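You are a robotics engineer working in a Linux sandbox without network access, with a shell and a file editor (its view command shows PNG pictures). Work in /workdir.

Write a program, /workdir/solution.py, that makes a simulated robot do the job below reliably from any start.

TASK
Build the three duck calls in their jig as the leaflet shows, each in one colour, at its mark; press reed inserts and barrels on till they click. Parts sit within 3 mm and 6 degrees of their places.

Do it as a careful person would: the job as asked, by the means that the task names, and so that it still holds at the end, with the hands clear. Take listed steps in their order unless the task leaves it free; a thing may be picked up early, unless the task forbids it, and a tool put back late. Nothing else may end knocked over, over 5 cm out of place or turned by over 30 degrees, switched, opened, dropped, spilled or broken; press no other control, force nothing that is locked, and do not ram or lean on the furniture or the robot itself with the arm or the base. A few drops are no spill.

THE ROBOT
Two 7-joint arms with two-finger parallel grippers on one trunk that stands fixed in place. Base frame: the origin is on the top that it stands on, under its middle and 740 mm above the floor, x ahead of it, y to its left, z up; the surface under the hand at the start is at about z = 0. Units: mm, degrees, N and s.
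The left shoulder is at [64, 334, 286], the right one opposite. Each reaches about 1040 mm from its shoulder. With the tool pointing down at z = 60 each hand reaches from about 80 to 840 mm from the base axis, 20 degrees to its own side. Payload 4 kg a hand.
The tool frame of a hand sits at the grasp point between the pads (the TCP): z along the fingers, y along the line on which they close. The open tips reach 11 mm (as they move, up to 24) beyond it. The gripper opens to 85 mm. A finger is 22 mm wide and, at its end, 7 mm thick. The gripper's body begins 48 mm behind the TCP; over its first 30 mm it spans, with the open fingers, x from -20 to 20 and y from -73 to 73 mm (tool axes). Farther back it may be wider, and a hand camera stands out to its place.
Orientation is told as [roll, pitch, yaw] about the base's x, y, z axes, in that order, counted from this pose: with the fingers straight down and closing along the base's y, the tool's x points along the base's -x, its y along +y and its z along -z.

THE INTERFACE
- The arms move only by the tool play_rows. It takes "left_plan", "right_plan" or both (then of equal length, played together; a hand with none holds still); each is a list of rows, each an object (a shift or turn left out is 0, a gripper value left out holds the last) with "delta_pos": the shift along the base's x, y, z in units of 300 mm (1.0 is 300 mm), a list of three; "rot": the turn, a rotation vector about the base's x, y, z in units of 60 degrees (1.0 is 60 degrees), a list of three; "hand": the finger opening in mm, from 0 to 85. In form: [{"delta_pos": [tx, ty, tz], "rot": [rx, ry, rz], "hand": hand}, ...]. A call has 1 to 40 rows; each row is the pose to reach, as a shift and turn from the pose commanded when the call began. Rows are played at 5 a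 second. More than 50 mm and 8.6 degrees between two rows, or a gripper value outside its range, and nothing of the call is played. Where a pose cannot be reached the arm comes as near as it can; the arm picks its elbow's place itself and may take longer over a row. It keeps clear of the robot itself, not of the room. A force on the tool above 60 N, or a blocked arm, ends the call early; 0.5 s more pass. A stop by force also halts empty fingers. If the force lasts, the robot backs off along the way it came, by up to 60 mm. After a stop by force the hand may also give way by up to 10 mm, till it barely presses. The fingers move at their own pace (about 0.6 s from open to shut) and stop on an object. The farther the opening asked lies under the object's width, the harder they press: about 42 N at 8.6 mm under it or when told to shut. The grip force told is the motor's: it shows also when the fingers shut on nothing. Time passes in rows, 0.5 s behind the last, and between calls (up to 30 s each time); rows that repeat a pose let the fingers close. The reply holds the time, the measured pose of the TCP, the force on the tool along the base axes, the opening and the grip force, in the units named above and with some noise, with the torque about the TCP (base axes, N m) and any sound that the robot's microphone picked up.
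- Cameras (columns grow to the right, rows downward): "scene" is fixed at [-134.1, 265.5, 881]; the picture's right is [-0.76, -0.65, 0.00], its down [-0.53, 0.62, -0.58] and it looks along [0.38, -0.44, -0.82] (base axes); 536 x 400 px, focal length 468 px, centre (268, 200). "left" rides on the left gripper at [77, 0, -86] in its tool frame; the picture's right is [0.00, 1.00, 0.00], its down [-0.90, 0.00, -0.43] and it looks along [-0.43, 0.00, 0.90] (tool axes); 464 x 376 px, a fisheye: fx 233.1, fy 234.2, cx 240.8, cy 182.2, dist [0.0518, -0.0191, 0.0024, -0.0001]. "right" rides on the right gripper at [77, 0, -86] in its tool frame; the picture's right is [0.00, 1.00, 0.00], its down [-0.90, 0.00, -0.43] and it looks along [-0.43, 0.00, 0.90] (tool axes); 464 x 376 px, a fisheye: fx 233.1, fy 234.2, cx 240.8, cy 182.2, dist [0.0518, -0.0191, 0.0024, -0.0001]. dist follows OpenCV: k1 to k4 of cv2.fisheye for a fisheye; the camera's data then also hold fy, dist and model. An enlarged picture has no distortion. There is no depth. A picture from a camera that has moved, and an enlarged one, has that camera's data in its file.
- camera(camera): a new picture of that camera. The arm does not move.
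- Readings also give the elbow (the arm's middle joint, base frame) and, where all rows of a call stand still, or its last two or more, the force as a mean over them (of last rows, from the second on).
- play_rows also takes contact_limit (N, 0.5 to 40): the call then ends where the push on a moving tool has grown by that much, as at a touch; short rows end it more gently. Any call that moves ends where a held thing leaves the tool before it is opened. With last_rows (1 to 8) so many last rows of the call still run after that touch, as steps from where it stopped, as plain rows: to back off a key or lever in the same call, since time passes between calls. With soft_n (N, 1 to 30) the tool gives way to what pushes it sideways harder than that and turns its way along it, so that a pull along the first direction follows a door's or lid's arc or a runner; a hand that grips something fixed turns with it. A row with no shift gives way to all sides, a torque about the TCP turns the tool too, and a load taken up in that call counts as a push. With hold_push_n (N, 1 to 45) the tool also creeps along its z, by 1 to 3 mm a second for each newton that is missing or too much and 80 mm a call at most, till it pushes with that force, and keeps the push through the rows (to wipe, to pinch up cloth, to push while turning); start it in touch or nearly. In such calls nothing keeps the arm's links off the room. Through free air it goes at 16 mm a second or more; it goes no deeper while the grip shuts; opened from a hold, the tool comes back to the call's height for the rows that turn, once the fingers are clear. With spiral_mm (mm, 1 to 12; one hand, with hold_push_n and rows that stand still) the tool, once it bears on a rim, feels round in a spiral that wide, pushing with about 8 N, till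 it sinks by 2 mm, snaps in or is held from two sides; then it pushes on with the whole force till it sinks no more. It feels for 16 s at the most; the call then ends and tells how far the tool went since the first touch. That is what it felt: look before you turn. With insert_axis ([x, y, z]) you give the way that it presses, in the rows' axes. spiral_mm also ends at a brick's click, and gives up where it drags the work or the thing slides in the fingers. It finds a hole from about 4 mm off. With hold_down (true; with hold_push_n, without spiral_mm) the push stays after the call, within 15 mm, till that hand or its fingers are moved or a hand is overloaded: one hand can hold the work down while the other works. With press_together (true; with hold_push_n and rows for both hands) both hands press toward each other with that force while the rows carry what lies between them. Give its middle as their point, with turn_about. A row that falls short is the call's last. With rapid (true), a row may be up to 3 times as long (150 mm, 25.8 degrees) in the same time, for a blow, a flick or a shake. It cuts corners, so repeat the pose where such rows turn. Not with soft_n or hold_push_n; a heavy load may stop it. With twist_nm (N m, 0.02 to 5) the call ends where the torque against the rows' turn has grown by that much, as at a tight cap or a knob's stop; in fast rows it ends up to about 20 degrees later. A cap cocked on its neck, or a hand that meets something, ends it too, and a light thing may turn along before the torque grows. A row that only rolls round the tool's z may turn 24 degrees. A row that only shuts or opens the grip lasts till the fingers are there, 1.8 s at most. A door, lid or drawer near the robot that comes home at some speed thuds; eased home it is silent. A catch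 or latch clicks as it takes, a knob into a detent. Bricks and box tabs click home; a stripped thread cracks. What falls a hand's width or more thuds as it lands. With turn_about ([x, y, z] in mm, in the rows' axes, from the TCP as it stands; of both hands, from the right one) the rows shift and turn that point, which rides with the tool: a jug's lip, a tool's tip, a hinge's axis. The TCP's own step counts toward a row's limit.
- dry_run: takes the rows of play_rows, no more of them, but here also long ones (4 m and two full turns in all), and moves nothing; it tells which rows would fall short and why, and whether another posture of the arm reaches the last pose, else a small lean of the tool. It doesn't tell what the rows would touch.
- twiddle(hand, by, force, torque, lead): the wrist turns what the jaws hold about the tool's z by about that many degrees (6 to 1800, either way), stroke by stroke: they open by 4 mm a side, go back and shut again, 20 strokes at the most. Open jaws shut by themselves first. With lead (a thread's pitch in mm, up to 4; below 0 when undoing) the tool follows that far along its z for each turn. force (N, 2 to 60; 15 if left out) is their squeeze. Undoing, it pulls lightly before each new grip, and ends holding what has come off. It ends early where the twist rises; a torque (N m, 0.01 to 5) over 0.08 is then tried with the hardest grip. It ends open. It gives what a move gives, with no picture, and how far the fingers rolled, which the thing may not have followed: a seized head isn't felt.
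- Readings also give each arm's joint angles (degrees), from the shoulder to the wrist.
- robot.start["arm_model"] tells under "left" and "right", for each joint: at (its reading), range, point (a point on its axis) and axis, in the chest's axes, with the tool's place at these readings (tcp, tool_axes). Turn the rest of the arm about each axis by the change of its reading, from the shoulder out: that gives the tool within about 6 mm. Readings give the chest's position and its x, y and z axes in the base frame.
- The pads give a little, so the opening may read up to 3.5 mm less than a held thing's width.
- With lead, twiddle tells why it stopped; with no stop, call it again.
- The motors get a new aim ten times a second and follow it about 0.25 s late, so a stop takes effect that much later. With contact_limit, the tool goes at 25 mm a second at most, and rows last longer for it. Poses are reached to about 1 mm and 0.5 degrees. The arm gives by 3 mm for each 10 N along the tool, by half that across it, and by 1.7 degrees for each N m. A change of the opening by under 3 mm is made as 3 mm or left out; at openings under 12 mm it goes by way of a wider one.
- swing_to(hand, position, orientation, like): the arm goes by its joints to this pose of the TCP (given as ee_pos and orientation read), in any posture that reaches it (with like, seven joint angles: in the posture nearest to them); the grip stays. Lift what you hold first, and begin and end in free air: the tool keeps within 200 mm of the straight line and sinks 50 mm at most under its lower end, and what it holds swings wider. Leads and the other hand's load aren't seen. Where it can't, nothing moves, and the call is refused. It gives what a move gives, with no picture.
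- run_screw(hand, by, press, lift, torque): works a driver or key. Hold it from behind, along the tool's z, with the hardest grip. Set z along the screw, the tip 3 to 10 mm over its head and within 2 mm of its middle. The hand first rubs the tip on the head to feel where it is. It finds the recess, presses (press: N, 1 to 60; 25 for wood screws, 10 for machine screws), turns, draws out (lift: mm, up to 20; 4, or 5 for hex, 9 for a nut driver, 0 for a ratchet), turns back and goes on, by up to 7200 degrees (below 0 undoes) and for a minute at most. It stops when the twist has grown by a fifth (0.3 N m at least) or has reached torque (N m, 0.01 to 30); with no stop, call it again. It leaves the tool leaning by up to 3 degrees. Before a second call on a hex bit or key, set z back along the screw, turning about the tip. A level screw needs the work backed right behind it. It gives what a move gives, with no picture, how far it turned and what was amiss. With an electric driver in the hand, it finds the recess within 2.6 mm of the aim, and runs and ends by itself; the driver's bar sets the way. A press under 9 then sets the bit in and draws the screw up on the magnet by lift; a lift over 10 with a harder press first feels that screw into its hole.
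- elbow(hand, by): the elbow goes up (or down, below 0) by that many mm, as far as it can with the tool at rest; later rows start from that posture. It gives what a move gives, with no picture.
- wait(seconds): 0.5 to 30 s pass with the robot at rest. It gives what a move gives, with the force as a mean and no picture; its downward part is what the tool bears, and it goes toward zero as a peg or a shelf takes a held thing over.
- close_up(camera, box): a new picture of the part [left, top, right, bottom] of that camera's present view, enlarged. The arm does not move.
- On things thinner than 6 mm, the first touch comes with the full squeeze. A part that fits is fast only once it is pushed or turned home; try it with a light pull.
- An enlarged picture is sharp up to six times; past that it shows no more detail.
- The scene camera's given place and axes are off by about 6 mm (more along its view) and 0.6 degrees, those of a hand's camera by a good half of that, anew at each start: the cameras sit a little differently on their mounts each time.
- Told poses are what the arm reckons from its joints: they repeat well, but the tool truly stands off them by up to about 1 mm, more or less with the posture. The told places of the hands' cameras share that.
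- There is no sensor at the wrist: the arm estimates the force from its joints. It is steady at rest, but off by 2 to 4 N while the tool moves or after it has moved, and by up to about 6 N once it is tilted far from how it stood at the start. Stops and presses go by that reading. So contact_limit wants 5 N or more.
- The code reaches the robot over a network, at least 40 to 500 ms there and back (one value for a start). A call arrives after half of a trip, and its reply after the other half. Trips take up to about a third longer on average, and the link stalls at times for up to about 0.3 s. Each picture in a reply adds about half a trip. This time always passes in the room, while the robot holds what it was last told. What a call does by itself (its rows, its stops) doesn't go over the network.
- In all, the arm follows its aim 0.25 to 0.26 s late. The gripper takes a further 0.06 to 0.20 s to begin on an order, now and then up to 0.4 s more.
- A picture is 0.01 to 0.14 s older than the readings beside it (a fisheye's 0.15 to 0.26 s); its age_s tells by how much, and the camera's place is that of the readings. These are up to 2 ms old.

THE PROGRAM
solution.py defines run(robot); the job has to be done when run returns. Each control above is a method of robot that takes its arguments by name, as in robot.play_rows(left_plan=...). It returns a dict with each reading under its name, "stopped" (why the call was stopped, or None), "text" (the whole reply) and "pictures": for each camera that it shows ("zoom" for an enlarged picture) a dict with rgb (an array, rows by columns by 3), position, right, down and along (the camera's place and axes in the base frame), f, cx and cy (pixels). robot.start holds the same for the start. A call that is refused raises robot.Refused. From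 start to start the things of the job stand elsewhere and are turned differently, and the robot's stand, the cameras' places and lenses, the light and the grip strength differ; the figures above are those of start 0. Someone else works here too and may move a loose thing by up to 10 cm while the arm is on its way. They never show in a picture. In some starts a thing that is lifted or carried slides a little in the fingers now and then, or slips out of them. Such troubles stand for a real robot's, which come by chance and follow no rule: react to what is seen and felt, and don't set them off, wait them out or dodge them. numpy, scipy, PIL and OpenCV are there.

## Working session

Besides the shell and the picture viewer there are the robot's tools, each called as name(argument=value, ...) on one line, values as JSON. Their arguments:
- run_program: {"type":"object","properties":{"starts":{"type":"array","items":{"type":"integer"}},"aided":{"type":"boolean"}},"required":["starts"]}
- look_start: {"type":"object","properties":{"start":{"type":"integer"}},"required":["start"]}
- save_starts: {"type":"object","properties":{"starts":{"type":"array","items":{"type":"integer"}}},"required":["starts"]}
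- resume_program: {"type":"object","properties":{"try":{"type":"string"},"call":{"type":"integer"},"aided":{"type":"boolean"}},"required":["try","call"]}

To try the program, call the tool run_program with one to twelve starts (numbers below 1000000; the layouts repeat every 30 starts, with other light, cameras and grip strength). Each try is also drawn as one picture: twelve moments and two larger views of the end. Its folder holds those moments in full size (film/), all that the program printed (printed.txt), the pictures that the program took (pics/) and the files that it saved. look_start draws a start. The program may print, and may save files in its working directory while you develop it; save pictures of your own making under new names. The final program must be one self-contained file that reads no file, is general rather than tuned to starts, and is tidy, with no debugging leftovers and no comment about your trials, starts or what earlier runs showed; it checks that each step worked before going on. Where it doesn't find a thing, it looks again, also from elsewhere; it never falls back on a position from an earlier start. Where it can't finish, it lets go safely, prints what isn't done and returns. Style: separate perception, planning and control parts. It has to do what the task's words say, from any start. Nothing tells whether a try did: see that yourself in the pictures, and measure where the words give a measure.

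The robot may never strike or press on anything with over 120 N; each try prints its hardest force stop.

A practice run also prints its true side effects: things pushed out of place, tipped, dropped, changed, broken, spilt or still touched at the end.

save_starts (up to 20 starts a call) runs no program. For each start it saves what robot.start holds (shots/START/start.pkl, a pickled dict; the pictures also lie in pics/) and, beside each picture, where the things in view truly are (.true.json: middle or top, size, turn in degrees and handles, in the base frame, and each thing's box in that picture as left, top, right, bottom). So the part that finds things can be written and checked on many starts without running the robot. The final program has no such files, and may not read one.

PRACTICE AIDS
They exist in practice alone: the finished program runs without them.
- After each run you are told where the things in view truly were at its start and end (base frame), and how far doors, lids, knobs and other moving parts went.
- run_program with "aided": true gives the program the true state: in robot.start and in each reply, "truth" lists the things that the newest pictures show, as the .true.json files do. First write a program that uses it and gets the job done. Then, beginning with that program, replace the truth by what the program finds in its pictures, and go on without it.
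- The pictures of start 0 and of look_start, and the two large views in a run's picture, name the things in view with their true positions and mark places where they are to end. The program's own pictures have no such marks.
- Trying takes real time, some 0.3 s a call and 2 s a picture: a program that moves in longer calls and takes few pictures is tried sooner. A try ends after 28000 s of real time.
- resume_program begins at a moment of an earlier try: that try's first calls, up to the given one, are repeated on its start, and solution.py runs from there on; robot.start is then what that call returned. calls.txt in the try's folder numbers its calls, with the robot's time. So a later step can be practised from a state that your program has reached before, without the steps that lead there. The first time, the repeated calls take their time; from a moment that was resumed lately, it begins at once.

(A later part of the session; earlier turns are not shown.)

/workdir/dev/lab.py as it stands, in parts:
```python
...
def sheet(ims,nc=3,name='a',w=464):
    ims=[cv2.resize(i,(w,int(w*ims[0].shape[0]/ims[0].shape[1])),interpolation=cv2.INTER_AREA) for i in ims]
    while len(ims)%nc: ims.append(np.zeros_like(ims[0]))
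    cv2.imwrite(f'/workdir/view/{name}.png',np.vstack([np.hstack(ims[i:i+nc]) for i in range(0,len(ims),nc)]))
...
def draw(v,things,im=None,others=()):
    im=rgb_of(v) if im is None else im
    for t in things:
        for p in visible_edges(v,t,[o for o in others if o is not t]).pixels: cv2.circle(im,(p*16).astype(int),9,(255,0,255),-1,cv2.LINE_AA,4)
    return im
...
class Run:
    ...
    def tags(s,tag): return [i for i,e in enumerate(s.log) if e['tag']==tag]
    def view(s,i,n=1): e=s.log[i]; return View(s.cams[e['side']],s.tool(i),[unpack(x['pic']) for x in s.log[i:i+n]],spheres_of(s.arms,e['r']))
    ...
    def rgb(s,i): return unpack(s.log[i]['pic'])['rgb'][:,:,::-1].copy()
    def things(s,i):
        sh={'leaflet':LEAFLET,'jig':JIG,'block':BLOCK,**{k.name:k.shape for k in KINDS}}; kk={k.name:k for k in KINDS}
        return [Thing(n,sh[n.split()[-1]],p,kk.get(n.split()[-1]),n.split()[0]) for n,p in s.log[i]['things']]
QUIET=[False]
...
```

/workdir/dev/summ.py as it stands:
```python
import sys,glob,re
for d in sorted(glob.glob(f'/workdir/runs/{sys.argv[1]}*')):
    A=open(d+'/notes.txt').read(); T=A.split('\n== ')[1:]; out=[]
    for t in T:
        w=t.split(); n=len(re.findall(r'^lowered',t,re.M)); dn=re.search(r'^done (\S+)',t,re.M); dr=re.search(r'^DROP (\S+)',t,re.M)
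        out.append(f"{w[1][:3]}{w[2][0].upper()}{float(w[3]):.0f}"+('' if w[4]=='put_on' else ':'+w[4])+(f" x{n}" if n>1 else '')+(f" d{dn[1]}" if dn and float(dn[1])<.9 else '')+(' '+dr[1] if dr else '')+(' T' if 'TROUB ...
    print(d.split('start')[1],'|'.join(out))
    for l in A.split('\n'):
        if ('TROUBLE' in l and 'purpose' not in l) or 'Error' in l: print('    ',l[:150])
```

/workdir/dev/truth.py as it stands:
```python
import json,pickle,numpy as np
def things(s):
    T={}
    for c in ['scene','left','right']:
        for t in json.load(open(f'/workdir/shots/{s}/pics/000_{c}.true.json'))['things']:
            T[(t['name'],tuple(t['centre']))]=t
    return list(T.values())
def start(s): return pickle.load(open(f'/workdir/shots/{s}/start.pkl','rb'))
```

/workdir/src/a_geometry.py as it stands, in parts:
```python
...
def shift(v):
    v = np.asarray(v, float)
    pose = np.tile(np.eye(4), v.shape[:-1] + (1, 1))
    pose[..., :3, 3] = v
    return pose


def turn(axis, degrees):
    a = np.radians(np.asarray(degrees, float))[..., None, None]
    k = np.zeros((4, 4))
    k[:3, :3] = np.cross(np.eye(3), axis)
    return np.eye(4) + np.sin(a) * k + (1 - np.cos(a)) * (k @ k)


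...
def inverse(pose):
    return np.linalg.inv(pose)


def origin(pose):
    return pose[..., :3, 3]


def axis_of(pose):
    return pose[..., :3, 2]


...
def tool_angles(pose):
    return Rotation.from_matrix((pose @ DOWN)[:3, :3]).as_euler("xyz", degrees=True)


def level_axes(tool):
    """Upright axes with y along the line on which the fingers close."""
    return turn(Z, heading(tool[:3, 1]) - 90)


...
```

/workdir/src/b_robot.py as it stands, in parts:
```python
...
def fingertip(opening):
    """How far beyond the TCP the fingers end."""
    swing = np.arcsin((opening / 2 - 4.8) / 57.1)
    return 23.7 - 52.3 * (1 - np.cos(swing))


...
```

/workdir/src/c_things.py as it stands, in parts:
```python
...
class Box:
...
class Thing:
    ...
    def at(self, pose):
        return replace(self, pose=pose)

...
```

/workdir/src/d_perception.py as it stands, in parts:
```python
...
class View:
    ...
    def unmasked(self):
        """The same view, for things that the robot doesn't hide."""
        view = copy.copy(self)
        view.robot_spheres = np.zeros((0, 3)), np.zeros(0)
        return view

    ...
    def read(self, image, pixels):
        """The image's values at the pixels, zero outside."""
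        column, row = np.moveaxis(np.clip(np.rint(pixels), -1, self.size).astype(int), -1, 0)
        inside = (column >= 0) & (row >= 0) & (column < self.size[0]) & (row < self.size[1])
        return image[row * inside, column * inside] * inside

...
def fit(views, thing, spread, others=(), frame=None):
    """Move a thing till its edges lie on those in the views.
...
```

run_program(starts=[69,71,73,74,75,76,77,79,84])

```text
start 69: the program ran to its end; ended at 1121 s after 611 calls; force stops 0; side effects: none; picture: runs/032_start69/film.png
truly, at the start (base frame, mm): orange call bell middle [464.0, 316.0, 37.0], turned -172.0 degrees; brass band middle [292.0, -400.0, 7.0], turned -24.0 degrees; green call bell middle [190.0, 87.0, 37.0], turned 151.0 degrees; brass band middle [163.0, -358.0, 7.0], turned 46.0 degrees; white call bell middle [241.0, 400.0, 37.0], turned 29.0 degrees; brass band middle [417.0, -386.0, 7.0], turned -115.0 degrees; orange reed insert middle [346.0, 212.0, 39.0], turned -81.0 degrees; orange call barrel middle [543.0, -186.0, 16.0], turned 132.0 degrees; green reed insert middle [338.0, 259.0, 39.0], turned -81.0 degrees; green call barrel middle [289.0, -248.0, 16.0], turned 104.0 degrees; white reed insert middle [331.0, 307.0, 39.0], turned -81.0 degrees; white call barrel middle [554.0, -366.0, 16.0], turned 13.0 degrees; duck call set leaflet middle [629.0, 100.0, 133.0], turned -98.0 degrees; reed block middle [338.0, 259.0, 10.0], turned -81.0 degrees
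truly, at the end (base frame, mm): orange call bell middle [358.0, 70.0, 45.0], turned -171.0 degrees; brass band middle [359.0, -16.0, 63.0], turned -24.0 degrees; green call bell middle [359.0, -16.0, 45.0], turned 151.0 degrees; brass band middle [358.0, -101.0, 63.0], turned 75.0 degrees; white call bell middle [358.0, -100.0, 45.0], turned 28.0 degrees; brass band middle [358.0, 71.0, 63.0], turned -115.0 degrees; orange reed insert middle [358.0, 70.0, 95.0], turned -90.0 degrees; orange call barrel middle [358.0, 70.0, 105.0], turned 60.0 degrees; green reed insert middle [359.0, -16.0, 95.0], turned -90.0 degrees; green call barrel middle [359.0, -16.0, 105.0], turned -60.0 degrees; white reed insert middle [358.0, -100.0, 95.0], turned -91.0 degrees; white call barrel middle [358.0, -100.0, 105.0], turned 169.0 degrees

start 71: the program ran to its end; ended at 1016 s after 583 calls; force stops 0; side effects: none; picture: runs/032_start71/film.png
truly, at the start (base frame, mm): orange call bell middle [533.0, 186.0, 37.0], turned -139.0 degrees; brass band middle [436.0, -166.0, 7.0], turned 101.0 degrees; green call bell middle [159.0, -25.0, 37.0], turned 167.0 degrees; brass band middle [361.0, -373.0, 7.0], turned -140.0 degrees; white call bell middle [298.0, 318.0, 37.0], turned -110.0 degrees; brass band middle [456.0, -316.0, 7.0], turned -121.0 degrees; orange reed insert middle [443.0, 131.0, 39.0], turned -60.0 degrees; orange call barrel middle [504.0, -190.0, 16.0], turned 45.0 degrees; green reed insert middle [420.0, 173.0, 39.0], turned -60.0 degrees; green call barrel middle [266.0, -120.0, 16.0], turned 122.0 degrees; white reed insert middle [396.0, 215.0, 39.0], turned -60.0 degrees; white call barrel middle [521.0, -88.0,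 16.0], turned -169.0 degrees; reed block middle [420.0, 173.0, 10.0], turned -60.0 degrees; duck call set leaflet middle [666.0, -76.0, 133.0], turned -90.0 degrees
truly, at the end (base frame, mm): orange call bell middle [358.0, 20.0, 45.0], turned -139.0 degrees; brass band middle [358.0, 20.0, 63.0], turned 102.0 degrees; green call bell middle [359.0, -66.0, 45.0], turned 167.0 degrees; brass band middle [359.0, -151.0, 63.0], turned -140.0 degrees; white call bell middle [358.0, -151.0, 45.0], turned -76.0 degrees; brass band middle [359.0, -65.0, 63.0], turned -120.0 degrees; orange reed insert middle [358.0, 20.0, 95.0], turned -90.0 degrees; orange call barrel middle [358.0, 19.0, 105.0], turned -150.0 degrees; green reed insert middle [359.0, -66.0, 95.0], turned -90.0 degrees; green call barrel middle [359.0, -66.0, 105.0], turned -59.0 degrees; white reed insert middle [358.0, -151.0, 95.0], turned -90.0 degrees; white call barrel middle [358.0, -151.0, 105.0], turned -60.0 degrees

start 73: the program ran to its end; ended at 2030 s after 1216 calls; force stops 0; side effects: none; picture: runs/032_start73/film.png
truly, at the start (base frame, mm): orange call bell middle [230.0, 135.0, 37.0], turned -142.0 degrees; brass band middle [442.0, -213.0, 7.0], turned 163.0 degrees; green call bell middle [101.0, 109.0, 37.0], turned 50.0 degrees; brass band middle [60.0, -223.0, 7.0], turned -176.0 degrees; white call bell middle [393.0, 40.0, 37.0], turned -124.0 degrees; brass band middle [69.0, -442.0, 7.0], turned -114.0 degrees; orange reed insert middle [385.0, 112.0, 39.0], turned -61.0 degrees; orange call barrel middle [225.0, -341.0, 16.0], turned 13.0 degrees; green reed insert middle [362.0, 155.0, 39.0], turned -61.0 degrees; green call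 barrel middle [391.0, -356.0, 16.0], turned 153.0 degrees; white reed insert middle [339.0, 197.0, 39.0], turned -61.0 degrees; white call barrel middle [208.0, -79.0, 16.0], turned 123.0 degrees; duck call set leaflet middle [596.0, -121.0, 133.0], turned -87.0 degrees; reed block middle [362.0, 155.0, 10.0], turned -61.0 degrees
truly, at the end (base frame, mm): orange call bell middle [308.0, 20.0, 45.0], turned -143.0 degrees; brass band middle [308.0, 20.0, 63.0], turned 169.0 degrees; green call bell middle [308.0, -66.0, 45.0], turned 51.0 degrees; brass band middle [308.0, -66.0, 63.0], turned -180.0 degrees; white call bell middle [307.0, -150.0, 45.0], turned -124.0 degrees; brass band middle [307.0, -149.0, 63.0], turned -94.0 degrees; orange reed insert middle [308.0, 20.0, 95.0], turned -91.0 degrees; orange call barrel middle [111.0, -391.0, 17.0], turned 164.0 degrees; green reed insert middle [308.0, -66.0, 95.0], turned -90.0 degrees; green call barrel middle [308.0, -65.0, 105.0], turned 30.0 degrees; white reed insert middle [307.0, -150.0, 95.0], turned -89.0 degrees; white call barrel middle [308.0, -150.0, 105.0], turned -60.0 degrees
orange call: the right hand ended 158 mm short: stopped in row 10 (right hand): the held thing left the tool; the commanded pose is now the measured one
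white call: the right hand ended 39 mm short: stopped in row 20 (right hand): the held thing left the tool; the commanded pose is now the measured one
orange call: the right hand ended 227 mm short: stopped in row 16 (right hand): the held thing left the tool; the commanded pose is now the measured one
Not done: the orange call lacks its barrel.

start 74: the program ran to its end; ended at 2180 s after 1136 calls; force stops 0; side effects: none; picture: runs/032_start74/film.png
truly, at the start (base frame, mm): orange call bell middle [175.0, 24.0, 37.0], turned 147.0 degrees; brass band middle [431.0, -172.0, 7.0], turned -43.0 degrees; green call bell middle [293.0, 163.0, 37.0], turned 77.0 degrees; brass band middle [448.0, -78.0, 7.0], turned -15.0 degrees; white call bell middle [278.0, 235.0, 37.0], turned 70.0 degrees; brass band middle [218.0, -163.0, 7.0], turned 120.0 degrees; orange reed insert middle [481.0, 55.0, 39.0], turned -78.0 degrees; orange call barrel middle [359.0, -239.0, 16.0], turned 100.0 degrees; green reed insert middle [471.0, 102.0, 39.0], turned -78.0 degrees; green call barrel middle [243.0, -56.0, 16.0], turned -105.0 degrees; white reed insert middle [461.0, 149.0, 39.0], turned -78.0 degrees; white call barrel middle [237.0, -260.0, 16.0], turned -66.0 degrees; reed block middle [471.0, 102.0, 10.0], turned -78.0 degrees; duck call set leaflet middle [648.0, -19.0, 133.0], turned -89.0 degrees
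truly, at the end (base frame, mm): orange call bell middle [358.0, 69.0, 45.0], turned 147.0 degrees; brass band middle [357.0, -15.0, 63.0], turned -65.0 degrees; green call bell middle [357.0, -16.0, 45.0], turned 55.0 degrees; brass band middle [358.0, 69.0, 63.0], turned -15.0 degrees; white call bell middle [358.0, -100.0, 45.0], turned 70.0 degrees; brass band middle [357.0, -101.0, 63.0], turned 120.0 degrees; orange reed insert middle [358.0, 69.0, 95.0], turned -89.0 degrees; orange call barrel middle [358.0, 69.0, 105.0], turned 61.0 degrees; green reed insert middle [357.0, -16.0, 95.0], turned -90.0 degrees; green call barrel middle [357.0, -16.0, 105.0], turned 168.0 degrees; white reed insert middle [358.0, -100.0, 95.0], turned -90.0 degrees; white call barrel middle [358.0, -100.0, 105.0], turned 45.0 degrees
white call: the right hand ended 178 mm short: stopped in row 10 (right hand): the held thing left the tool; the commanded pose is now the measured one
white call: the left hand ended 268 mm short: stopped in row 4 (left hand): the held thing left the tool; the commanded pose is now the measured one
white call: the left hand ended 230 mm short: stopped in row 3 (left hand): the held thing left the tool; the commanded pose is now the measured one

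start 75: the program ran to its end; ended at 5318 s after 2601 calls; force stops 0; side effects: none; picture: runs/032_start75/film.png
truly, at the start (base frame, mm): orange call bell middle [236.0, -30.0, 37.0], turned 58.0 degrees; brass band middle [266.0, 103.0, 7.0], turned 180.0 degrees; green call bell middle [484.0, -92.0, 37.0], turned -36.0 degrees; brass band middle [387.0, -270.0, 7.0], turned 65.0 degrees; white call bell middle [93.0, 236.0, 37.0], turned -130.0 degrees; brass band middle [250.0, -147.0, 7.0], turned -104.0 degrees; orange reed insert middle [441.0, 173.0, 39.0], turned -96.0 degrees; orange call barrel middle [488.0, -203.0, 16.0], turned -104.0 degrees; green reed insert middle [446.0, 220.0, 39.0], turned -96.0 degrees; green call barrel middle [163.0, -71.0, 16.0], turned 74.0 degrees; white reed insert middle [451.0, 268.0, 39.0], turned -96.0 degrees; white call barrel middle [433.0, -437.0, 16.0], turned 123.0 degrees; duck call set leaflet middle [634.0, -14.0, 133.0], turned -89.0 degrees; reed block middle [446.0, 220.0, 10.0], turned -96.0 degrees
truly, at the end (base frame, mm): orange call bell middle [358.0, 71.0, 45.0], turned 58.0 degrees; brass band middle [357.0, 71.0, 63.0], turned 178.0 degrees; green call bell middle [358.0, -16.0, 45.0], turned -53.0 degrees; brass band middle [491.0, -112.0, 7.0], turned 95.0 degrees; white call bell middle [416.0, -102.0, 33.0], turned 89.0 degrees; brass band middle [358.0, -16.0, 63.0], turned -103.0 degrees; orange reed insert middle [358.0, 71.0, 95.0], turned -90.0 degrees; orange call barrel middle [358.0, 70.0, 105.0], turned -180.0 degrees; green reed insert middle [358.0, -16.0, 95.0], turned -90.0 degrees; green call barrel middle [358.0, -16.0, 105.0], turned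 69.0 degrees; white reed insert middle [465.0, -110.0, 24.0], turned -100.0 degrees; white call barrel middle [354.0, -107.0, 38.0], turned -20.0 degrees
green call: the green bell isn't between the fingers
white call: the right hand ended 428 mm short: stopped in row 4 (right hand): the held thing left the tool; the commanded pose is now the measured one
green call: the right hand ended 182 mm short: stopped in row 10 (right hand): the held thing left the tool; the commanded pose is now the measured one
green call: the left hand ended 203 mm short: stopped in row 2 (left hand): the held thing left the tool; the commanded pose is now the measured one
green call: the right hand ended 24 mm short: None
white call: the white barrel isn't home
green call: the left hand ended 189 mm short: stopped in row 5 (left hand): the held thing left the tool; the commanded pose is now the measured one
Not done: the white call lacks its barrel.

start 76: the program ran to its end; ended at 1294 s after 720 calls; force stops 0; side effects: none; picture: runs/032_start76/film.png
truly, at the start (base frame, mm): orange call bell middle [458.0, 413.0, 37.0], turned -172.0 degrees; brass band middle [264.0, -222.0, 7.0], turned 36.0 degrees; green call bell middle [415.0, 60.0, 37.0], turned 73.0 degrees; brass band middle [321.0, -120.0, 7.0], turned -113.0 degrees; white call bell middle [241.0, 307.0, 37.0], turned 78.0 degrees; brass band middle [326.0, -257.0, 7.0], turned -42.0 degrees; orange reed insert middle [324.0, 335.0, 39.0], turned -108.0 degrees; orange call barrel middle [205.0, -137.0, 16.0], turned 138.0 degrees; green reed insert middle [338.0, 380.0, 39.0], turned -108.0 degrees; green call barrel middle [178.0, 95.0, 16.0], turned -71.0 degrees; white reed insert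 middle [353.0, 426.0, 39.0], turned -108.0 degrees; white call barrel middle [472.0, -158.0, 16.0], turned 117.0 degrees; duck call set leaflet middle [571.0, 130.0, 133.0], turned -89.0 degrees; reed block middle [338.0, 380.0, 10.0], turned -108.0 degrees
truly, at the end (base frame, mm): orange call bell middle [308.0, 170.0, 45.0], turned -172.0 degrees; brass band middle [307.0, 0.0, 63.0], turned 41.0 degrees; green call bell middle [307.0, 85.0, 45.0], turned 73.0 degrees; brass band middle [308.0, 171.0, 63.0], turned -142.0 degrees; white call bell middle [307.0, 0.0, 45.0], turned 77.0 degrees; brass band middle [308.0, 85.0, 63.0], turned -10.0 degrees; orange reed insert middle [308.0, 170.0, 95.0], turned -89.0 degrees; orange call barrel middle [308.0, 170.0, 105.0], turned 59.0 degrees; green reed insert middle [307.0, 85.0, 95.0], turned -89.0 degrees; green call barrel middle [307.0, 85.0, 105.0], turned 180.0 degrees; white reed insert middle [307.0, 0.0, 95.0], turned -90.0 degrees; white call barrel middle [307.0, 0.0, 105.0], turned -59.0 degrees
green call: the brass band isn't where it was

start 77: the program ran to its end; ended at 1353 s after 739 calls; force stops 0; side effects: none; picture: runs/032_start77/film.png
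truly, at the start (base frame, mm): orange call bell middle [472.0, 157.0, 37.0], turned -143.0 degrees; brass band middle [414.0, -11.0, 7.0], turned -139.0 degrees; green call bell middle [297.0, 422.0, 37.0], turned 86.0 degrees; brass band middle [394.0, -92.0, 7.0], turned 103.0 degrees; white call bell middle [423.0, 513.0, 37.0], turned -7.0 degrees; brass band middle [252.0, 124.0, 7.0], turned -106.0 degrees; orange reed insert middle [458.0, 276.0, 39.0], turned -66.0 degrees; orange call barrel middle [517.0, 20.0, 16.0], turned -146.0 degrees; green reed insert middle [438.0, 320.0, 39.0], turned -66.0 degrees; green call barrel middle [179.0, -200.0, 16.0], turned -167.0 degrees; white reed insert middle [418.0, 364.0, 39.0], turned -66.0 degrees; white call barrel middle [287.0, -169.0, 16.0], turned 6.0 degrees; reed block middle [438.0, 320.0, 10.0], turned -66.0 degrees; duck call set leaflet middle [659.0, 185.0, 133.0], turned -90.0 degrees
truly, at the end (base frame, mm): orange call bell middle [359.0, 271.0, 45.0], turned -142.0 degrees; brass band middle [358.0, 184.0, 63.0], turned -139.0 degrees; green call bell middle [358.0, 184.0, 45.0], turned 86.0 degrees; brass band middle [357.0, 100.0, 63.0], turned 103.0 degrees; white call bell middle [357.0, 100.0, 45.0], turned -6.0 degrees; brass band middle [359.0, 271.0, 63.0], turned -106.0 degrees; orange reed insert middle [359.0, 271.0, 95.0], turned -90.0 degrees; orange call barrel middle [359.0, 270.0, 105.0], turned -97.0 degrees; green reed insert middle [358.0, 184.0, 95.0], turned -87.0 degrees; green call barrel middle [358.0, 184.0, 105.0], turned -105.0 degrees; white reed insert middle [357.0, 100.0, 95.0], turned -90.0 degrees; white call barrel middle [358.0, 100.0, 105.0], turned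 176.0 degrees
orange call: the left hand ended 210 mm short: stopped in row 14 (left hand): the held thing left the tool; the commanded pose is now the measured one

start 79: the program ran to its end; ended at 1259 s after 604 calls; force stops 0; side effects: none; picture: runs/032_start79/film.png
truly, at the start (base frame, mm): orange call bell middle [310.0, 258.0, 37.0], turned -29.0 degrees; brass band middle [187.0, -193.0, 7.0], turned 19.0 degrees; green call bell middle [490.0, 79.0, 37.0], turned 69.0 degrees; brass band middle [266.0, -191.0, 7.0], turned 56.0 degrees; white call bell middle [110.0, -45.0, 37.0], turned -50.0 degrees; brass band middle [315.0, -421.0, 7.0], turned 117.0 degrees; orange reed insert middle [491.0, 194.0, 39.0], turned -89.0 degrees; orange call barrel middle [438.0, -191.0, 16.0], turned -93.0 degrees; green reed insert middle [491.0, 242.0, 39.0], turned -89.0 degrees; green call barrel middle [374.0, -313.0, 16.0], turned -86.0 degrees; white reed insert middle [491.0, 290.0, 39.0], turned -89.0 degrees; white call barrel middle [239.0, 28.0, 16.0], turned 87.0 degrees; duck call set leaflet middle [659.0, -91.0, 133.0], turned -91.0 degrees; reed block middle [491.0, 242.0, 10.0], turned -89.0 degrees
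truly, at the end (base frame, mm): orange call bell middle [357.0, 70.0, 45.0], turned -28.0 degrees; brass band middle [358.0, -16.0, 63.0], turned 17.0 degrees; green call bell middle [358.0, -16.0, 45.0], turned 69.0 degrees; brass band middle [357.0, 70.0, 63.0], turned 57.0 degrees; white call bell middle [358.0, -100.0, 45.0], turned -50.0 degrees; brass band middle [358.0, -100.0, 63.0], turned 117.0 degrees; orange reed insert middle [357.0, 70.0, 95.0], turned -90.0 degrees; orange call barrel middle [357.0, 70.0, 105.0], turned -180.0 degrees; green reed insert middle [358.0, -16.0, 95.0], turned -91.0 degrees; green call barrel middle [358.0, -16.0, 105.0], turned 180.0 degrees; white reed insert middle [358.0, -100.0, 95.0], turned -90.0 degrees; white call barrel middle [358.0, -100.0, 105.0], turned -48.0 degrees

start 84: the program ran to its end; ended at 1403 s after 780 calls; force stops 0; side effects: none; picture: runs/032_start84/film.png
truly, at the start (base frame, mm): orange call bell middle [282.0, 1.0, 37.0], turned 149.0 degrees; brass band middle [-7.0, -254.0, 7.0], turned 131.0 degrees; green call bell middle [9.0, -104.0, 37.0], turned 175.0 degrees; brass band middle [284.0, -79.0, 7.0], turned -158.0 degrees; white call bell middle [99.0, 214.0, 37.0], turned 26.0 degrees; brass band middle [276.0, -169.0, 7.0], turned 73.0 degrees; orange reed insert middle [233.0, 137.0, 39.0], turned -64.0 degrees; orange call barrel middle [247.0, -381.0, 16.0], turned 54.0 degrees; green reed insert middle [211.0, 180.0, 39.0], turned -64.0 degrees; green call barrel middle [181.0, -253.0, 16.0], turned 52.0 degrees; white reed insert middle [190.0, 223.0, 39.0], turned -64.0 degrees; white call barrel middle [-69.0, -409.0, 16.0], turned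 177.0 degrees; duck call set leaflet middle [452.0, -111.0, 133.0], turned -86.0 degrees; reed block middle [211.0, 180.0, 10.0], turned -64.0 degrees
truly, at the end (base frame, mm): orange call bell middle [159.0, 71.0, 45.0], turned 148.0 degrees; brass band middle [159.0, -100.0, 63.0], turned 95.0 degrees; green call bell middle [157.0, -14.0, 45.0], turned 175.0 degrees; brass band middle [159.0, 71.0, 63.0], turned -129.0 degrees; white call bell middle [158.0, -99.0, 45.0], turned 116.0 degrees; brass band middle [157.0, -14.0, 63.0], turned 74.0 degrees; orange reed insert middle [159.0, 71.0, 95.0], turned -90.0 degrees; orange call barrel middle [159.0, 71.0, 105.0], turned 44.0 degrees; green reed insert middle [157.0, -14.0, 95.0], turned -89.0 degrees; green call barrel middle [158.0, -14.0, 105.0], turned 1.0 degrees; white reed insert middle [158.0, -99.0, 95.0], turned -90.0 degrees; white call barrel middle [158.0, -99.0, 105.0], turned 12.0 degrees
orange call: the left hand ended 484 mm short: stopped in row 1 (left hand): the held thing left the tool; the commanded pose is now the measured one
```

```bash
cd /workdir; python3 dev/summ.py 032_start7[35] | cut -c1-420; echo; grep -n -A14 "227 mm short" runs/032_start73/notes.txt | cut -c1-220; tail -12 runs/032_start73/notes.txt | cut -c1-220
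```

```text
73 belR0|belR0|belL0|banR1 T|banR1|banL4|banR15:lay_down T|banL2|insL4|insR4|insR4|barR9 T|barL6|barR6 T
     TROUBLE 455.1 the right hand ended 158 mm short: stopped in row 10 (right hand): the held thing left the tool; the commanded pose is now the measured 
     TROUBLE 842.4 the right hand ended 39 mm short: stopped in row 20 (right hand): the held thing left the tool; the commanded pose is now the measured o
     TROUBLE 1330.8 the right hand ended 227 mm short: stopped in row 16 (right hand): the held thing left the tool; the commanded pose is now the measured
     TROUBLE no way barrel orange 1
     TROUBLE check []
     TROUBLE no way barrel orange 1
     TROUBLE check []
     TROUBLE no way barrel orange 1
     TROUBLE check []
     TROUBLE no way barrel orange 1
     TROUBLE check []
75 belL0|belR0 T|belL0|belR4 T|belR4|banR1|banL1|banL3|insL4|insL4|insL2|barR2|barR13 T|barL11 T|barR10:lay_down T|barL4 x2 d0.23 T|barL10 T|barR10 T
     TROUBLE 387.9 the green bell isn't between the fingers
     TROUBLE 688.4 the right hand ended 428 mm short: stopped in row 4 (right hand): the held thing left the tool; the commanded pose is now the measured o
     TROUBLE 1517.2 the right hand ended 182 mm short: stopped in row 10 (right hand): the held thing left the tool; the commanded pose is now the measured
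     TROUBLE 1706.2 the left hand ended 203 mm short: stopped in row 2 (left hand): the held thing left the tool; the commanded pose is now the measured on
     TROUBLE 1914.2 the right hand ended 24 mm short: None
     TROUBLE 2154.6 the white barrel isn't home
     TROUBLE no way barrel white 0
     TROUBLE check []
     TROUBLE 3366.3 the left hand ended 189 mm short: stopped in row 5 (left hand): the held thing left the tool; the commanded pose is now the measured on
     TROUBLE no way barrel white 0
     TROUBLE check []
     TROUBLE no way barrel white 0
     TROUBLE check []
     TROUBLE no way barrel white 0
     TROUBLE check []

250:TROUBLE 1330.8 the right hand ended 227 mm short: stopped in row 16 (right hand): the held thing left the tool; the commanded pose is now the measured one
251-leaflet 0.47 [ 499.91 -132.46    0.  ]
252-block 0.85
253-orange barrel 0.73 0.77 [ 123.51 -353.71   17.78]
254-orange barrel 0.44 0.3 [ 103.47 -412.9    17.78]
255-green barrel 0.84 0.65 [ 424.32 -376.98   17.78]
256-green barrel 0.46 0.47 [ 438.72 -381.41   17.78]
257-white barrel 0.83 0.83 [ 230.43 -115.34   17.78]
258-white barrel 0.46 0.37 [221.21 -99.07  17.78]
259-pic 294 study orange barrel t 1439.5
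260-examine orange barrel [0.73 0.47 0.39 0.38] [1.07 0.7  0.6  1.12 0.71 0.88] 1.11 (array([ 110.52, -390.7 ,   16.34]), array([-0.28, -0.96, -0.02]), array([ 0.01,  0.02, -1.  ]))
261-TROUBLE no way barrel orange 1
262-== green barrel left 5.74 put_on [ -0.    37.   153.61] [   0.    -55.   -150.06]
263-pic 298 pick t 1481.0
264-other end 0.6
TROUBLE check []
leaflet 0.48 [ 501.03 -131.89    0.  ]
block 0.84
orange barrel 0.73 0.79 [ 124.9  -354.56   17.78]
orange barrel 0.45 0.33 [ 103.87 -413.78   17.78]
TROUBLE no way barrel orange 1
pic 472 check t 1998.3
verify green barrel 1.4
home? [ 0.56 -0.51 -1.29] 0.74 0.0
verify white barrel 1.27
home? [-0.43  0.05 -1.13] 0.32 0.0
TROUBLE check []
```

View /workdir/runs/032_start75/film.png

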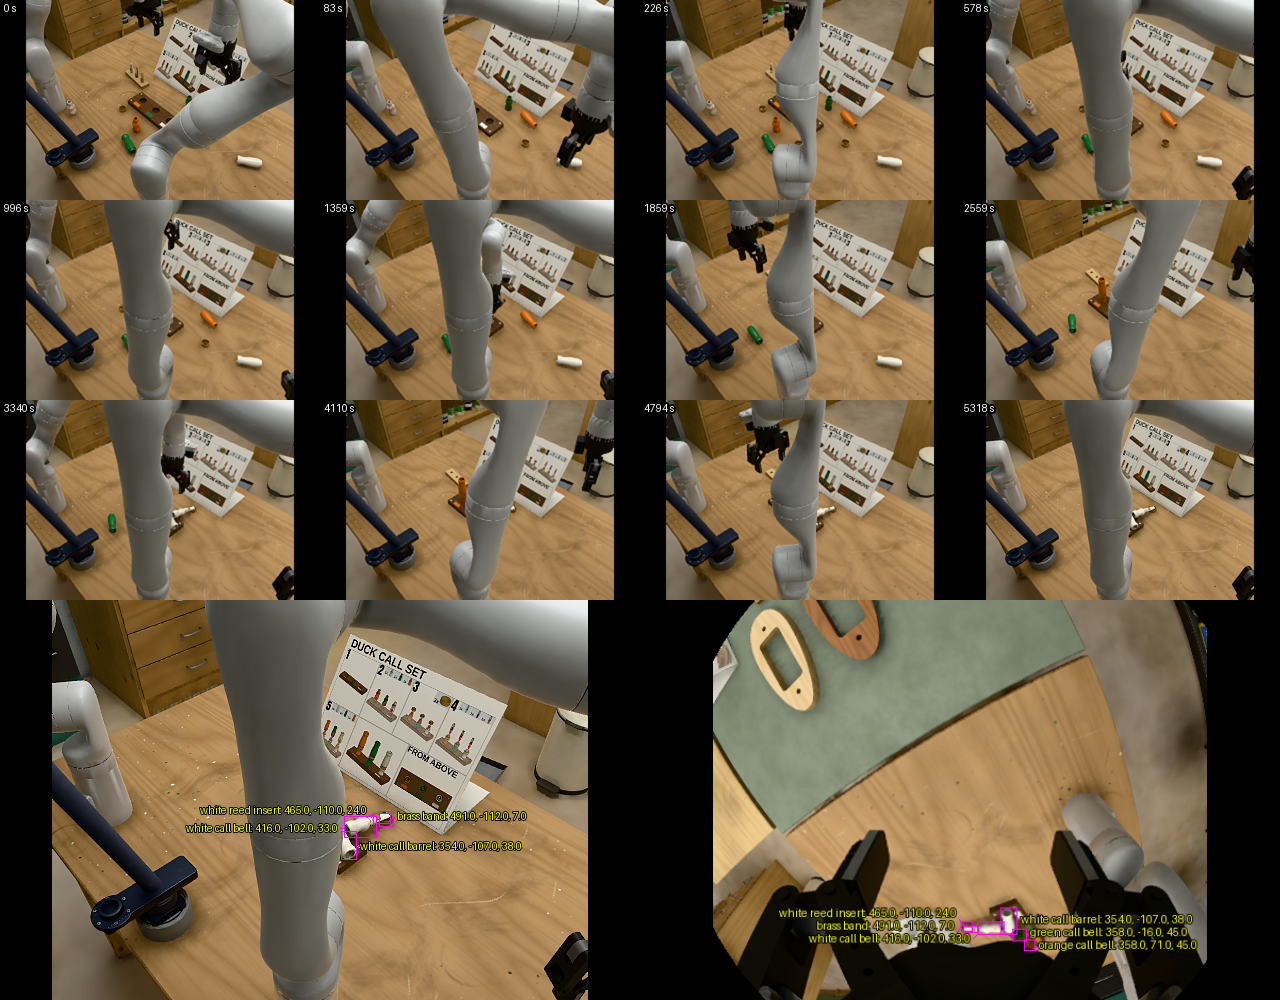

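```bash
cd /workdir; n=$(grep -n "203 mm short" runs/032_start75/notes.txt | head -1 | cut -d: -f1); sed -n "$((n)),$((n+62))p" runs/032_start75/notes.txt | grep -v -E "^(leaflet|block|green barrel|white barrel) " | cut -c1-230
```

```text
TROUBLE 1706.2 the left hand ended 203 mm short: stopped in row 2 (left hand): the held thing left the tool; the commanded pose is now the measured one
pic 345 study green barrel t 1842.0
examine green barrel [0.88 0.5  0.46 0.41] [1.08 0.72 0.58 1.13 0.69 0.6 ] 1.11 (array([148.78,   2.72,  15.23]), array([-0.15, -0.99, -0.02]), array([ 0.  ,  0.02, -1.  ]))
== green barrel right 9.51 lay_down [  0.   -18.   -98.81] [ -0.   -18.    21.19]
pic 349 pick t 1882.4
other end 0.69
near green barrel 1.22 [ 0.35 -0.41  0.  ] [ 0.    0.   -0.16]
grip 32.5 [ 0.15  0.36 -0.18] [-0.4 -0.6  2.3]
  heard 1912.0 thud None
TROUBLE 1914.2 the right hand ended 24 mm short: None
pic 398 study green barrel t 2044.4
examine green barrel [0.89 0.54 0.39 0.38] [1.21 0.73 0.55 1.23 0.7  0.58] 1.23 (array([177.98,  61.  ,  15.56]), array([-0.54, -0.84, -0.02]), array([ 0.01,  0.02, -1.  ]))
== white barrel left 4.43 put_on [ -0.    57.   123.43] [   0.    -35.   -120.06]
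pic 402 pick t 2091.2
other end 0.51
near white barrel 1.4 [-0.23 -1.36  0.  ] [-0.    0.    0.28]
grip 33.3 [-0.15 -0.4   0.33] [ 1.2 -1.1  0.7]
pic 403 hover t 2110.9
held 0.11[ 0.9  0.2 -0. ] 0.05[-0.   0.6 -3.3] 0.06[ 0.  -0.7 -7.9] 0.09[ 0.  -0.7 -9.1]
jig [ 0.55 -0.7   0.02]
bell 0.44 [ 0.83 -0.79  0.02]
  heard 2119.3 None stopped in row 14 (left hand): the force on the tool changed by as much as was asked; the commanded pose now l
lowered [ 0.52 -0.91 37.37] [ 0.7  0.5 -0.6]
pressed [ 2.34 -2.73 35.91] [0.7 0.1 9.5] False
pic 404 hover t 2126.4
held 0.14[ 3.2 -0.  -0. ] 0.16[-2.7  0.8  0. ] 0.13[ 7.8 -0.5 -0. ] 0.15[-4.4  0.7 -0. ] 0.10[ 9.  -0.5 -0. ]
jig [ 0.31 -0.71  0.02]
bell 0.0 [ 0.31 -0.71  0.02]
lowered [ 0.09  0.1  14.75] [0.1 1.5 0.1]
pressed [ 0.81 -0.91 -8.85] [-0.7  0.5  0.3] False
pic 405 done t 2154.6
done 0.23
TROUBLE 2154.6 the white barrel isn't home
likely white barrel [(0.51, array([392., -92.,  37.])), (0.46, array([ 343., -132.,   42.])), (0.39, array([ 442., -104.,   16.])), (0.29, array([ 357., -100.,  105.]))]
pic 454 study white barrel t 2292.7
examine white barrel [0.56 0.53 0.52 0.51] [0.71 0.64 0.56 0.75 0.6  0.55] 0.61 (array([393.08, -98.87,  42.65]), array([0.22, 0.02, 0.97]), array([ 0.98, -0.  , -0.22]))
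examine white barrel [0.51 0.48 0.41 0.37] [0.52 0.49 0.37 0.57 0.47 0.36] 0.55 (array([ 349.45, -132.83,   60.21]), array([-0.03,  0.02,  1.  ]), array([ 0.96, -0.27,  0.04]))
examine white barrel [0.52 0.5  0.41 0.38] [0.53 0.51 0.5  0.57 0.53 0.49] 0.58 (array([418.46, -99.43,  56.85]), array([-0.05,  0.09,  0.99]), array([ 1.  , -0.08,  0.05]))
examine white barrel [0.55 0.51 0.49 0.45] [0.8  0.67 0.58 0.81 0.72 0.64] 0.71 (array([394.84, -99.44,  36.04]), array([ 0.18, -0.02,  0.98]), array([ 0.94, -0.3 , -0.18]))
```

```bash
cd /workdir; cat > /tmp/a.py <<'EOF'
exec(open('/workdir/dev/lab.py').read())
R=Run('032_start75')
ims=[]
for i in (402,403,404,405):
    v=R.view(i); T=R.things(i)
    ims.append(R.rgb(i))
for i in (403,404):
    v=R.view(i); T=[t for t in R.things(i) if t.name=='white barrel']
    ims.append(draw(v.unmasked(),T))
sheet(ims,3,w=520)
EOF
python3 /tmp/a.py; grep -h "^held" runs/03[012]*/notes.txt runs/027*/notes.txt | awk '{m=0; for(i=2;i<=NF;i++){ if ($i ~ /^-?[0-9]\.[0-9][0-9]\[/){v=substr($i,1,4)+0; if(v>m)m=v}}; print m}' | sort -n | head -30 | tr '\n' ' '
```

```text
0.11 0.16 0.3 0.35 0.37 0.37 0.38 0.39 0.4 0.4 0.4 0.41 0.41 0.41 0.41 0.41 0.42 0.42 0.43 0.44 0.44 0.45 0.45 0.45 0.46 0.46 0.46 0.46 0.46 0.46 
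```

View /workdir/view/a.png

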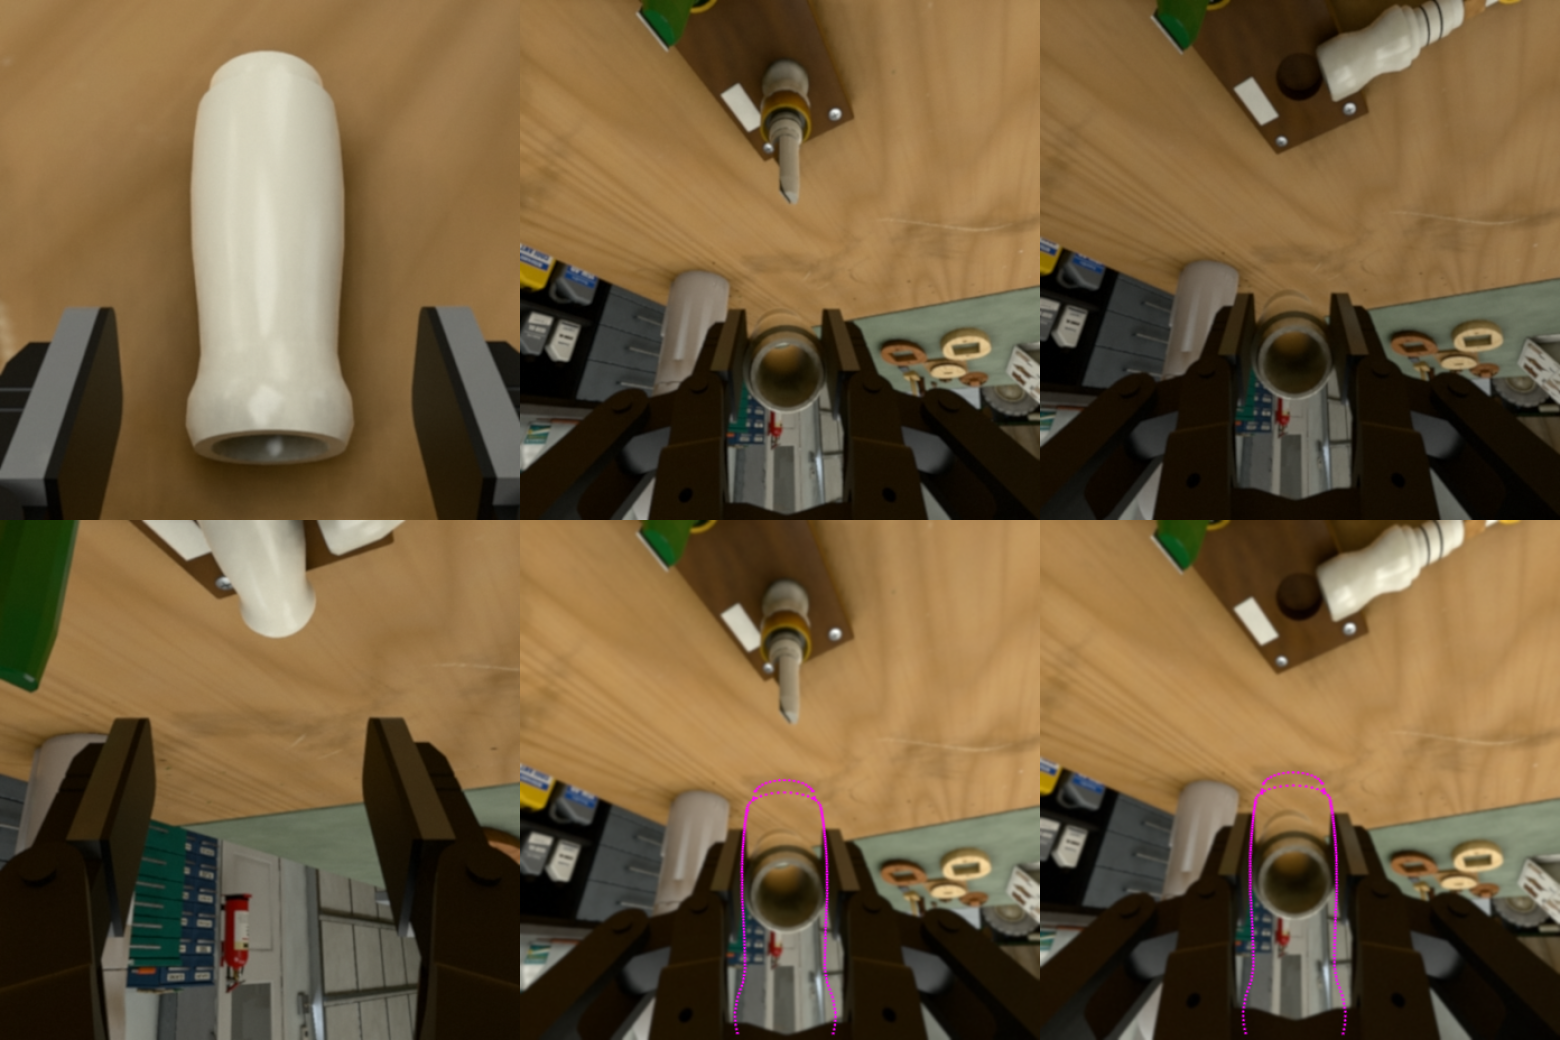

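```bash
cd /workdir; cat > dev/t40.py <<'EOF'
exec(open('/workdir/dev/lab.py').read())
import os
QUIET[0]=True
def shares(view,part,tool,opening,angles):
    tip, half = fingertip(opening), opening / 2
    hand = [Thing("hand", Box(*corners), tool) for corners in (
        ((-10, half + 2.5, tip - 60), (10, half + 20, tip - 1)), ((-10, -half - 20, tip - 60), (10, -half - 2.5, tip - 1)),
        ((-19, -40, -80), (19, 40, -47)))]
    pads = shift(origin(tool) + (tip - 8) * axis_of(tool)) @ level_axes(tool)
    out=[]
    for a in angles:
        p=part.at(pads@turn(Y,a)@inverse(pads)@part.pose)
        out.append(max(fit([view.unmasked()],p.at(shift(z*Z)@p.pose),(0.8,0.3,1.3,0,0.3 if a==0 else 1.5,0),hand,pads)[1] for z in (0,-3)))
    return np.array(out)
A=[-24,-16,-8,0,8,16,24]
for d in sys.argv[1:]:
    R=Run(d)
    for i in R.tags('hover'):
        tool=R.tool(i); e=R.log[i]; op=e['r'][e['side']+'_grip_width']
        part=min((t for t in R.things(i) if t.kind),key=lambda t:np.linalg.norm(t.middle-origin(tool)))
        t0=time.time(); s=shares(R.view(i),part,tool,op,A)
        print(d[-2:],i,part.name[:3],part.kind.name[:3],'%3.0f'%tool_angles(tool)[1],s,'!' if np.delete(s,3).max()>s[3] else '')
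EOF
python3 dev/t40.py 032_start75 032_start73 032_start74; grep -h "^bell [0-9]" runs/03[012]*/notes.txt runs/027*/notes.txt | awk '{print $2}' | sort -n | head -20 | tr '\n' ' '; grep -l " stroke " runs/*/notes.txt
```

```text
75 63 ora bel   0 [0.29 0.33 0.51 0.51 0.54 0.27 0.17] !
75 66 gre bel   0 [0.43 0.42 0.67 0.63 0.62 0.3  0.27] !
75 124 gre bel  -0 [0.32 0.3  0.55 0.52 0.54 0.24 0.15] !
75 184 whi bel -65 [0.35 0.44 0.49 0.58 0.5  0.31 0.32] 
75 199 bra ban   0 [0.45 0.43 0.39 0.65 0.47 0.36 0.31] 
75 202 bra ban   0 [0.39 0.3  0.53 0.54 0.6  0.27 0.26] !
75 205 bra ban -15 [0.18 0.17 0.69 0.6  0.66 0.35 0.18] !
75 220 ora ins   0 [0.3  0.28 0.45 0.56 0.4  0.24 0.23] 
75 223 gre ins  -0 [0.3  0.24 0.52 0.5  0.36 0.31 0.23] !
75 226 whi ins  -0 [0.31 0.34 0.51 0.51 0.42 0.28 0.24] 
75 241 ora bar -45 [0.6  0.59 0.66 0.64 0.61 0.53 0.26] !
75 403 whi bar -35 [0.2  0.16 0.16 0.19 0.19 0.21 0.21] !
75 404 whi bar -35 [0.16 0.14 0.16 0.15 0.2  0.2  0.24] !
75 804 gre bar -55 [0.4  0.62 0.71 0.63 0.62 0.56 0.29] !
73 63 ora bel   0 [0.32 0.37 0.65 0.69 0.67 0.24 0.18] 
73 66 gre bel   0 [0.36 0.35 0.55 0.53 0.53 0.3  0.25] !
73 69 whi bel   0 [0.4  0.3  0.65 0.68 0.7  0.26 0.19] !
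73 147 bra ban   0 [0.34 0.34 0.39 0.66 0.62 0.31 0.26] 
73 150 bra ban -30 [0.23 0.29 0.5  0.63 0.68 0.27 0.17] !
73 210 bra ban  -0 [0.45 0.32 0.62 0.61 0.63 0.38 0.29] !
73 225 ora ins   0 [0.36 0.27 0.59 0.57 0.51 0.32 0.27] !
73 228 gre ins   0 [0.35 0.38 0.55 0.65 0.4  0.33 0.27] 
73 231 whi ins   0 [0.35 0.35 0.44 0.51 0.45 0.44 0.36] 
73 299 gre bar -55 [0.44 0.5  0.66 0.69 0.62 0.48 0.31] 
73 302 whi bar -65 [0.36 0.55 0.71 0.62 0.59 0.51 0.38] !
74 63 ora bel   0 [0.32 0.32 0.53 0.55 0.55 0.26 0.17] 
74 66 gre bel  -0 [0.36 0.37 0.62 0.59 0.6  0.25 0.16] !
74 69 whi bel  -0 [0.34 0.36 0.48 0.51 0.51 0.29 0.19] 
74 84 bra ban   0 [0.41 0.34 0.46 0.54 0.63 0.33 0.25] !
74 87 bra ban  -0 [0.43 0.29 0.46 0.55 0.64 0.3  0.26] !
74 90 bra ban  -0 [0.48 0.36 0.48 0.66 0.58 0.34 0.27] 
74 105 ora ins  -0 [0.34 0.31 0.49 0.49 0.54 0.4  0.41] !
74 108 gre ins  -0 [0.31 0.33 0.36 0.38 0.38 0.32 0.31] 
74 111 whi ins   0 [0.38 0.38 0.5  0.54 0.52 0.46 0.38] 
74 196 ora bar -65 [0.39 0.76 0.77 0.71 0.73 0.51 0.38] !
74 204 gre bar -45 [0.43 0.54 0.67 0.69 0.61 0.58 0.38] 
74 370 whi bar -55 [0.43 0.48 0.52 0.64 0.6  0.5  0.36] 
0.0 0.0 0.0 0.0 0.0 0.0 0.0 0.24 0.26 0.28 0.3 0.32 0.32 0.34 0.34 0.36 0.36 0.38 0.38 0.38 runs/031_start5/notes.txt
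runs/031_start7/notes.txt
```

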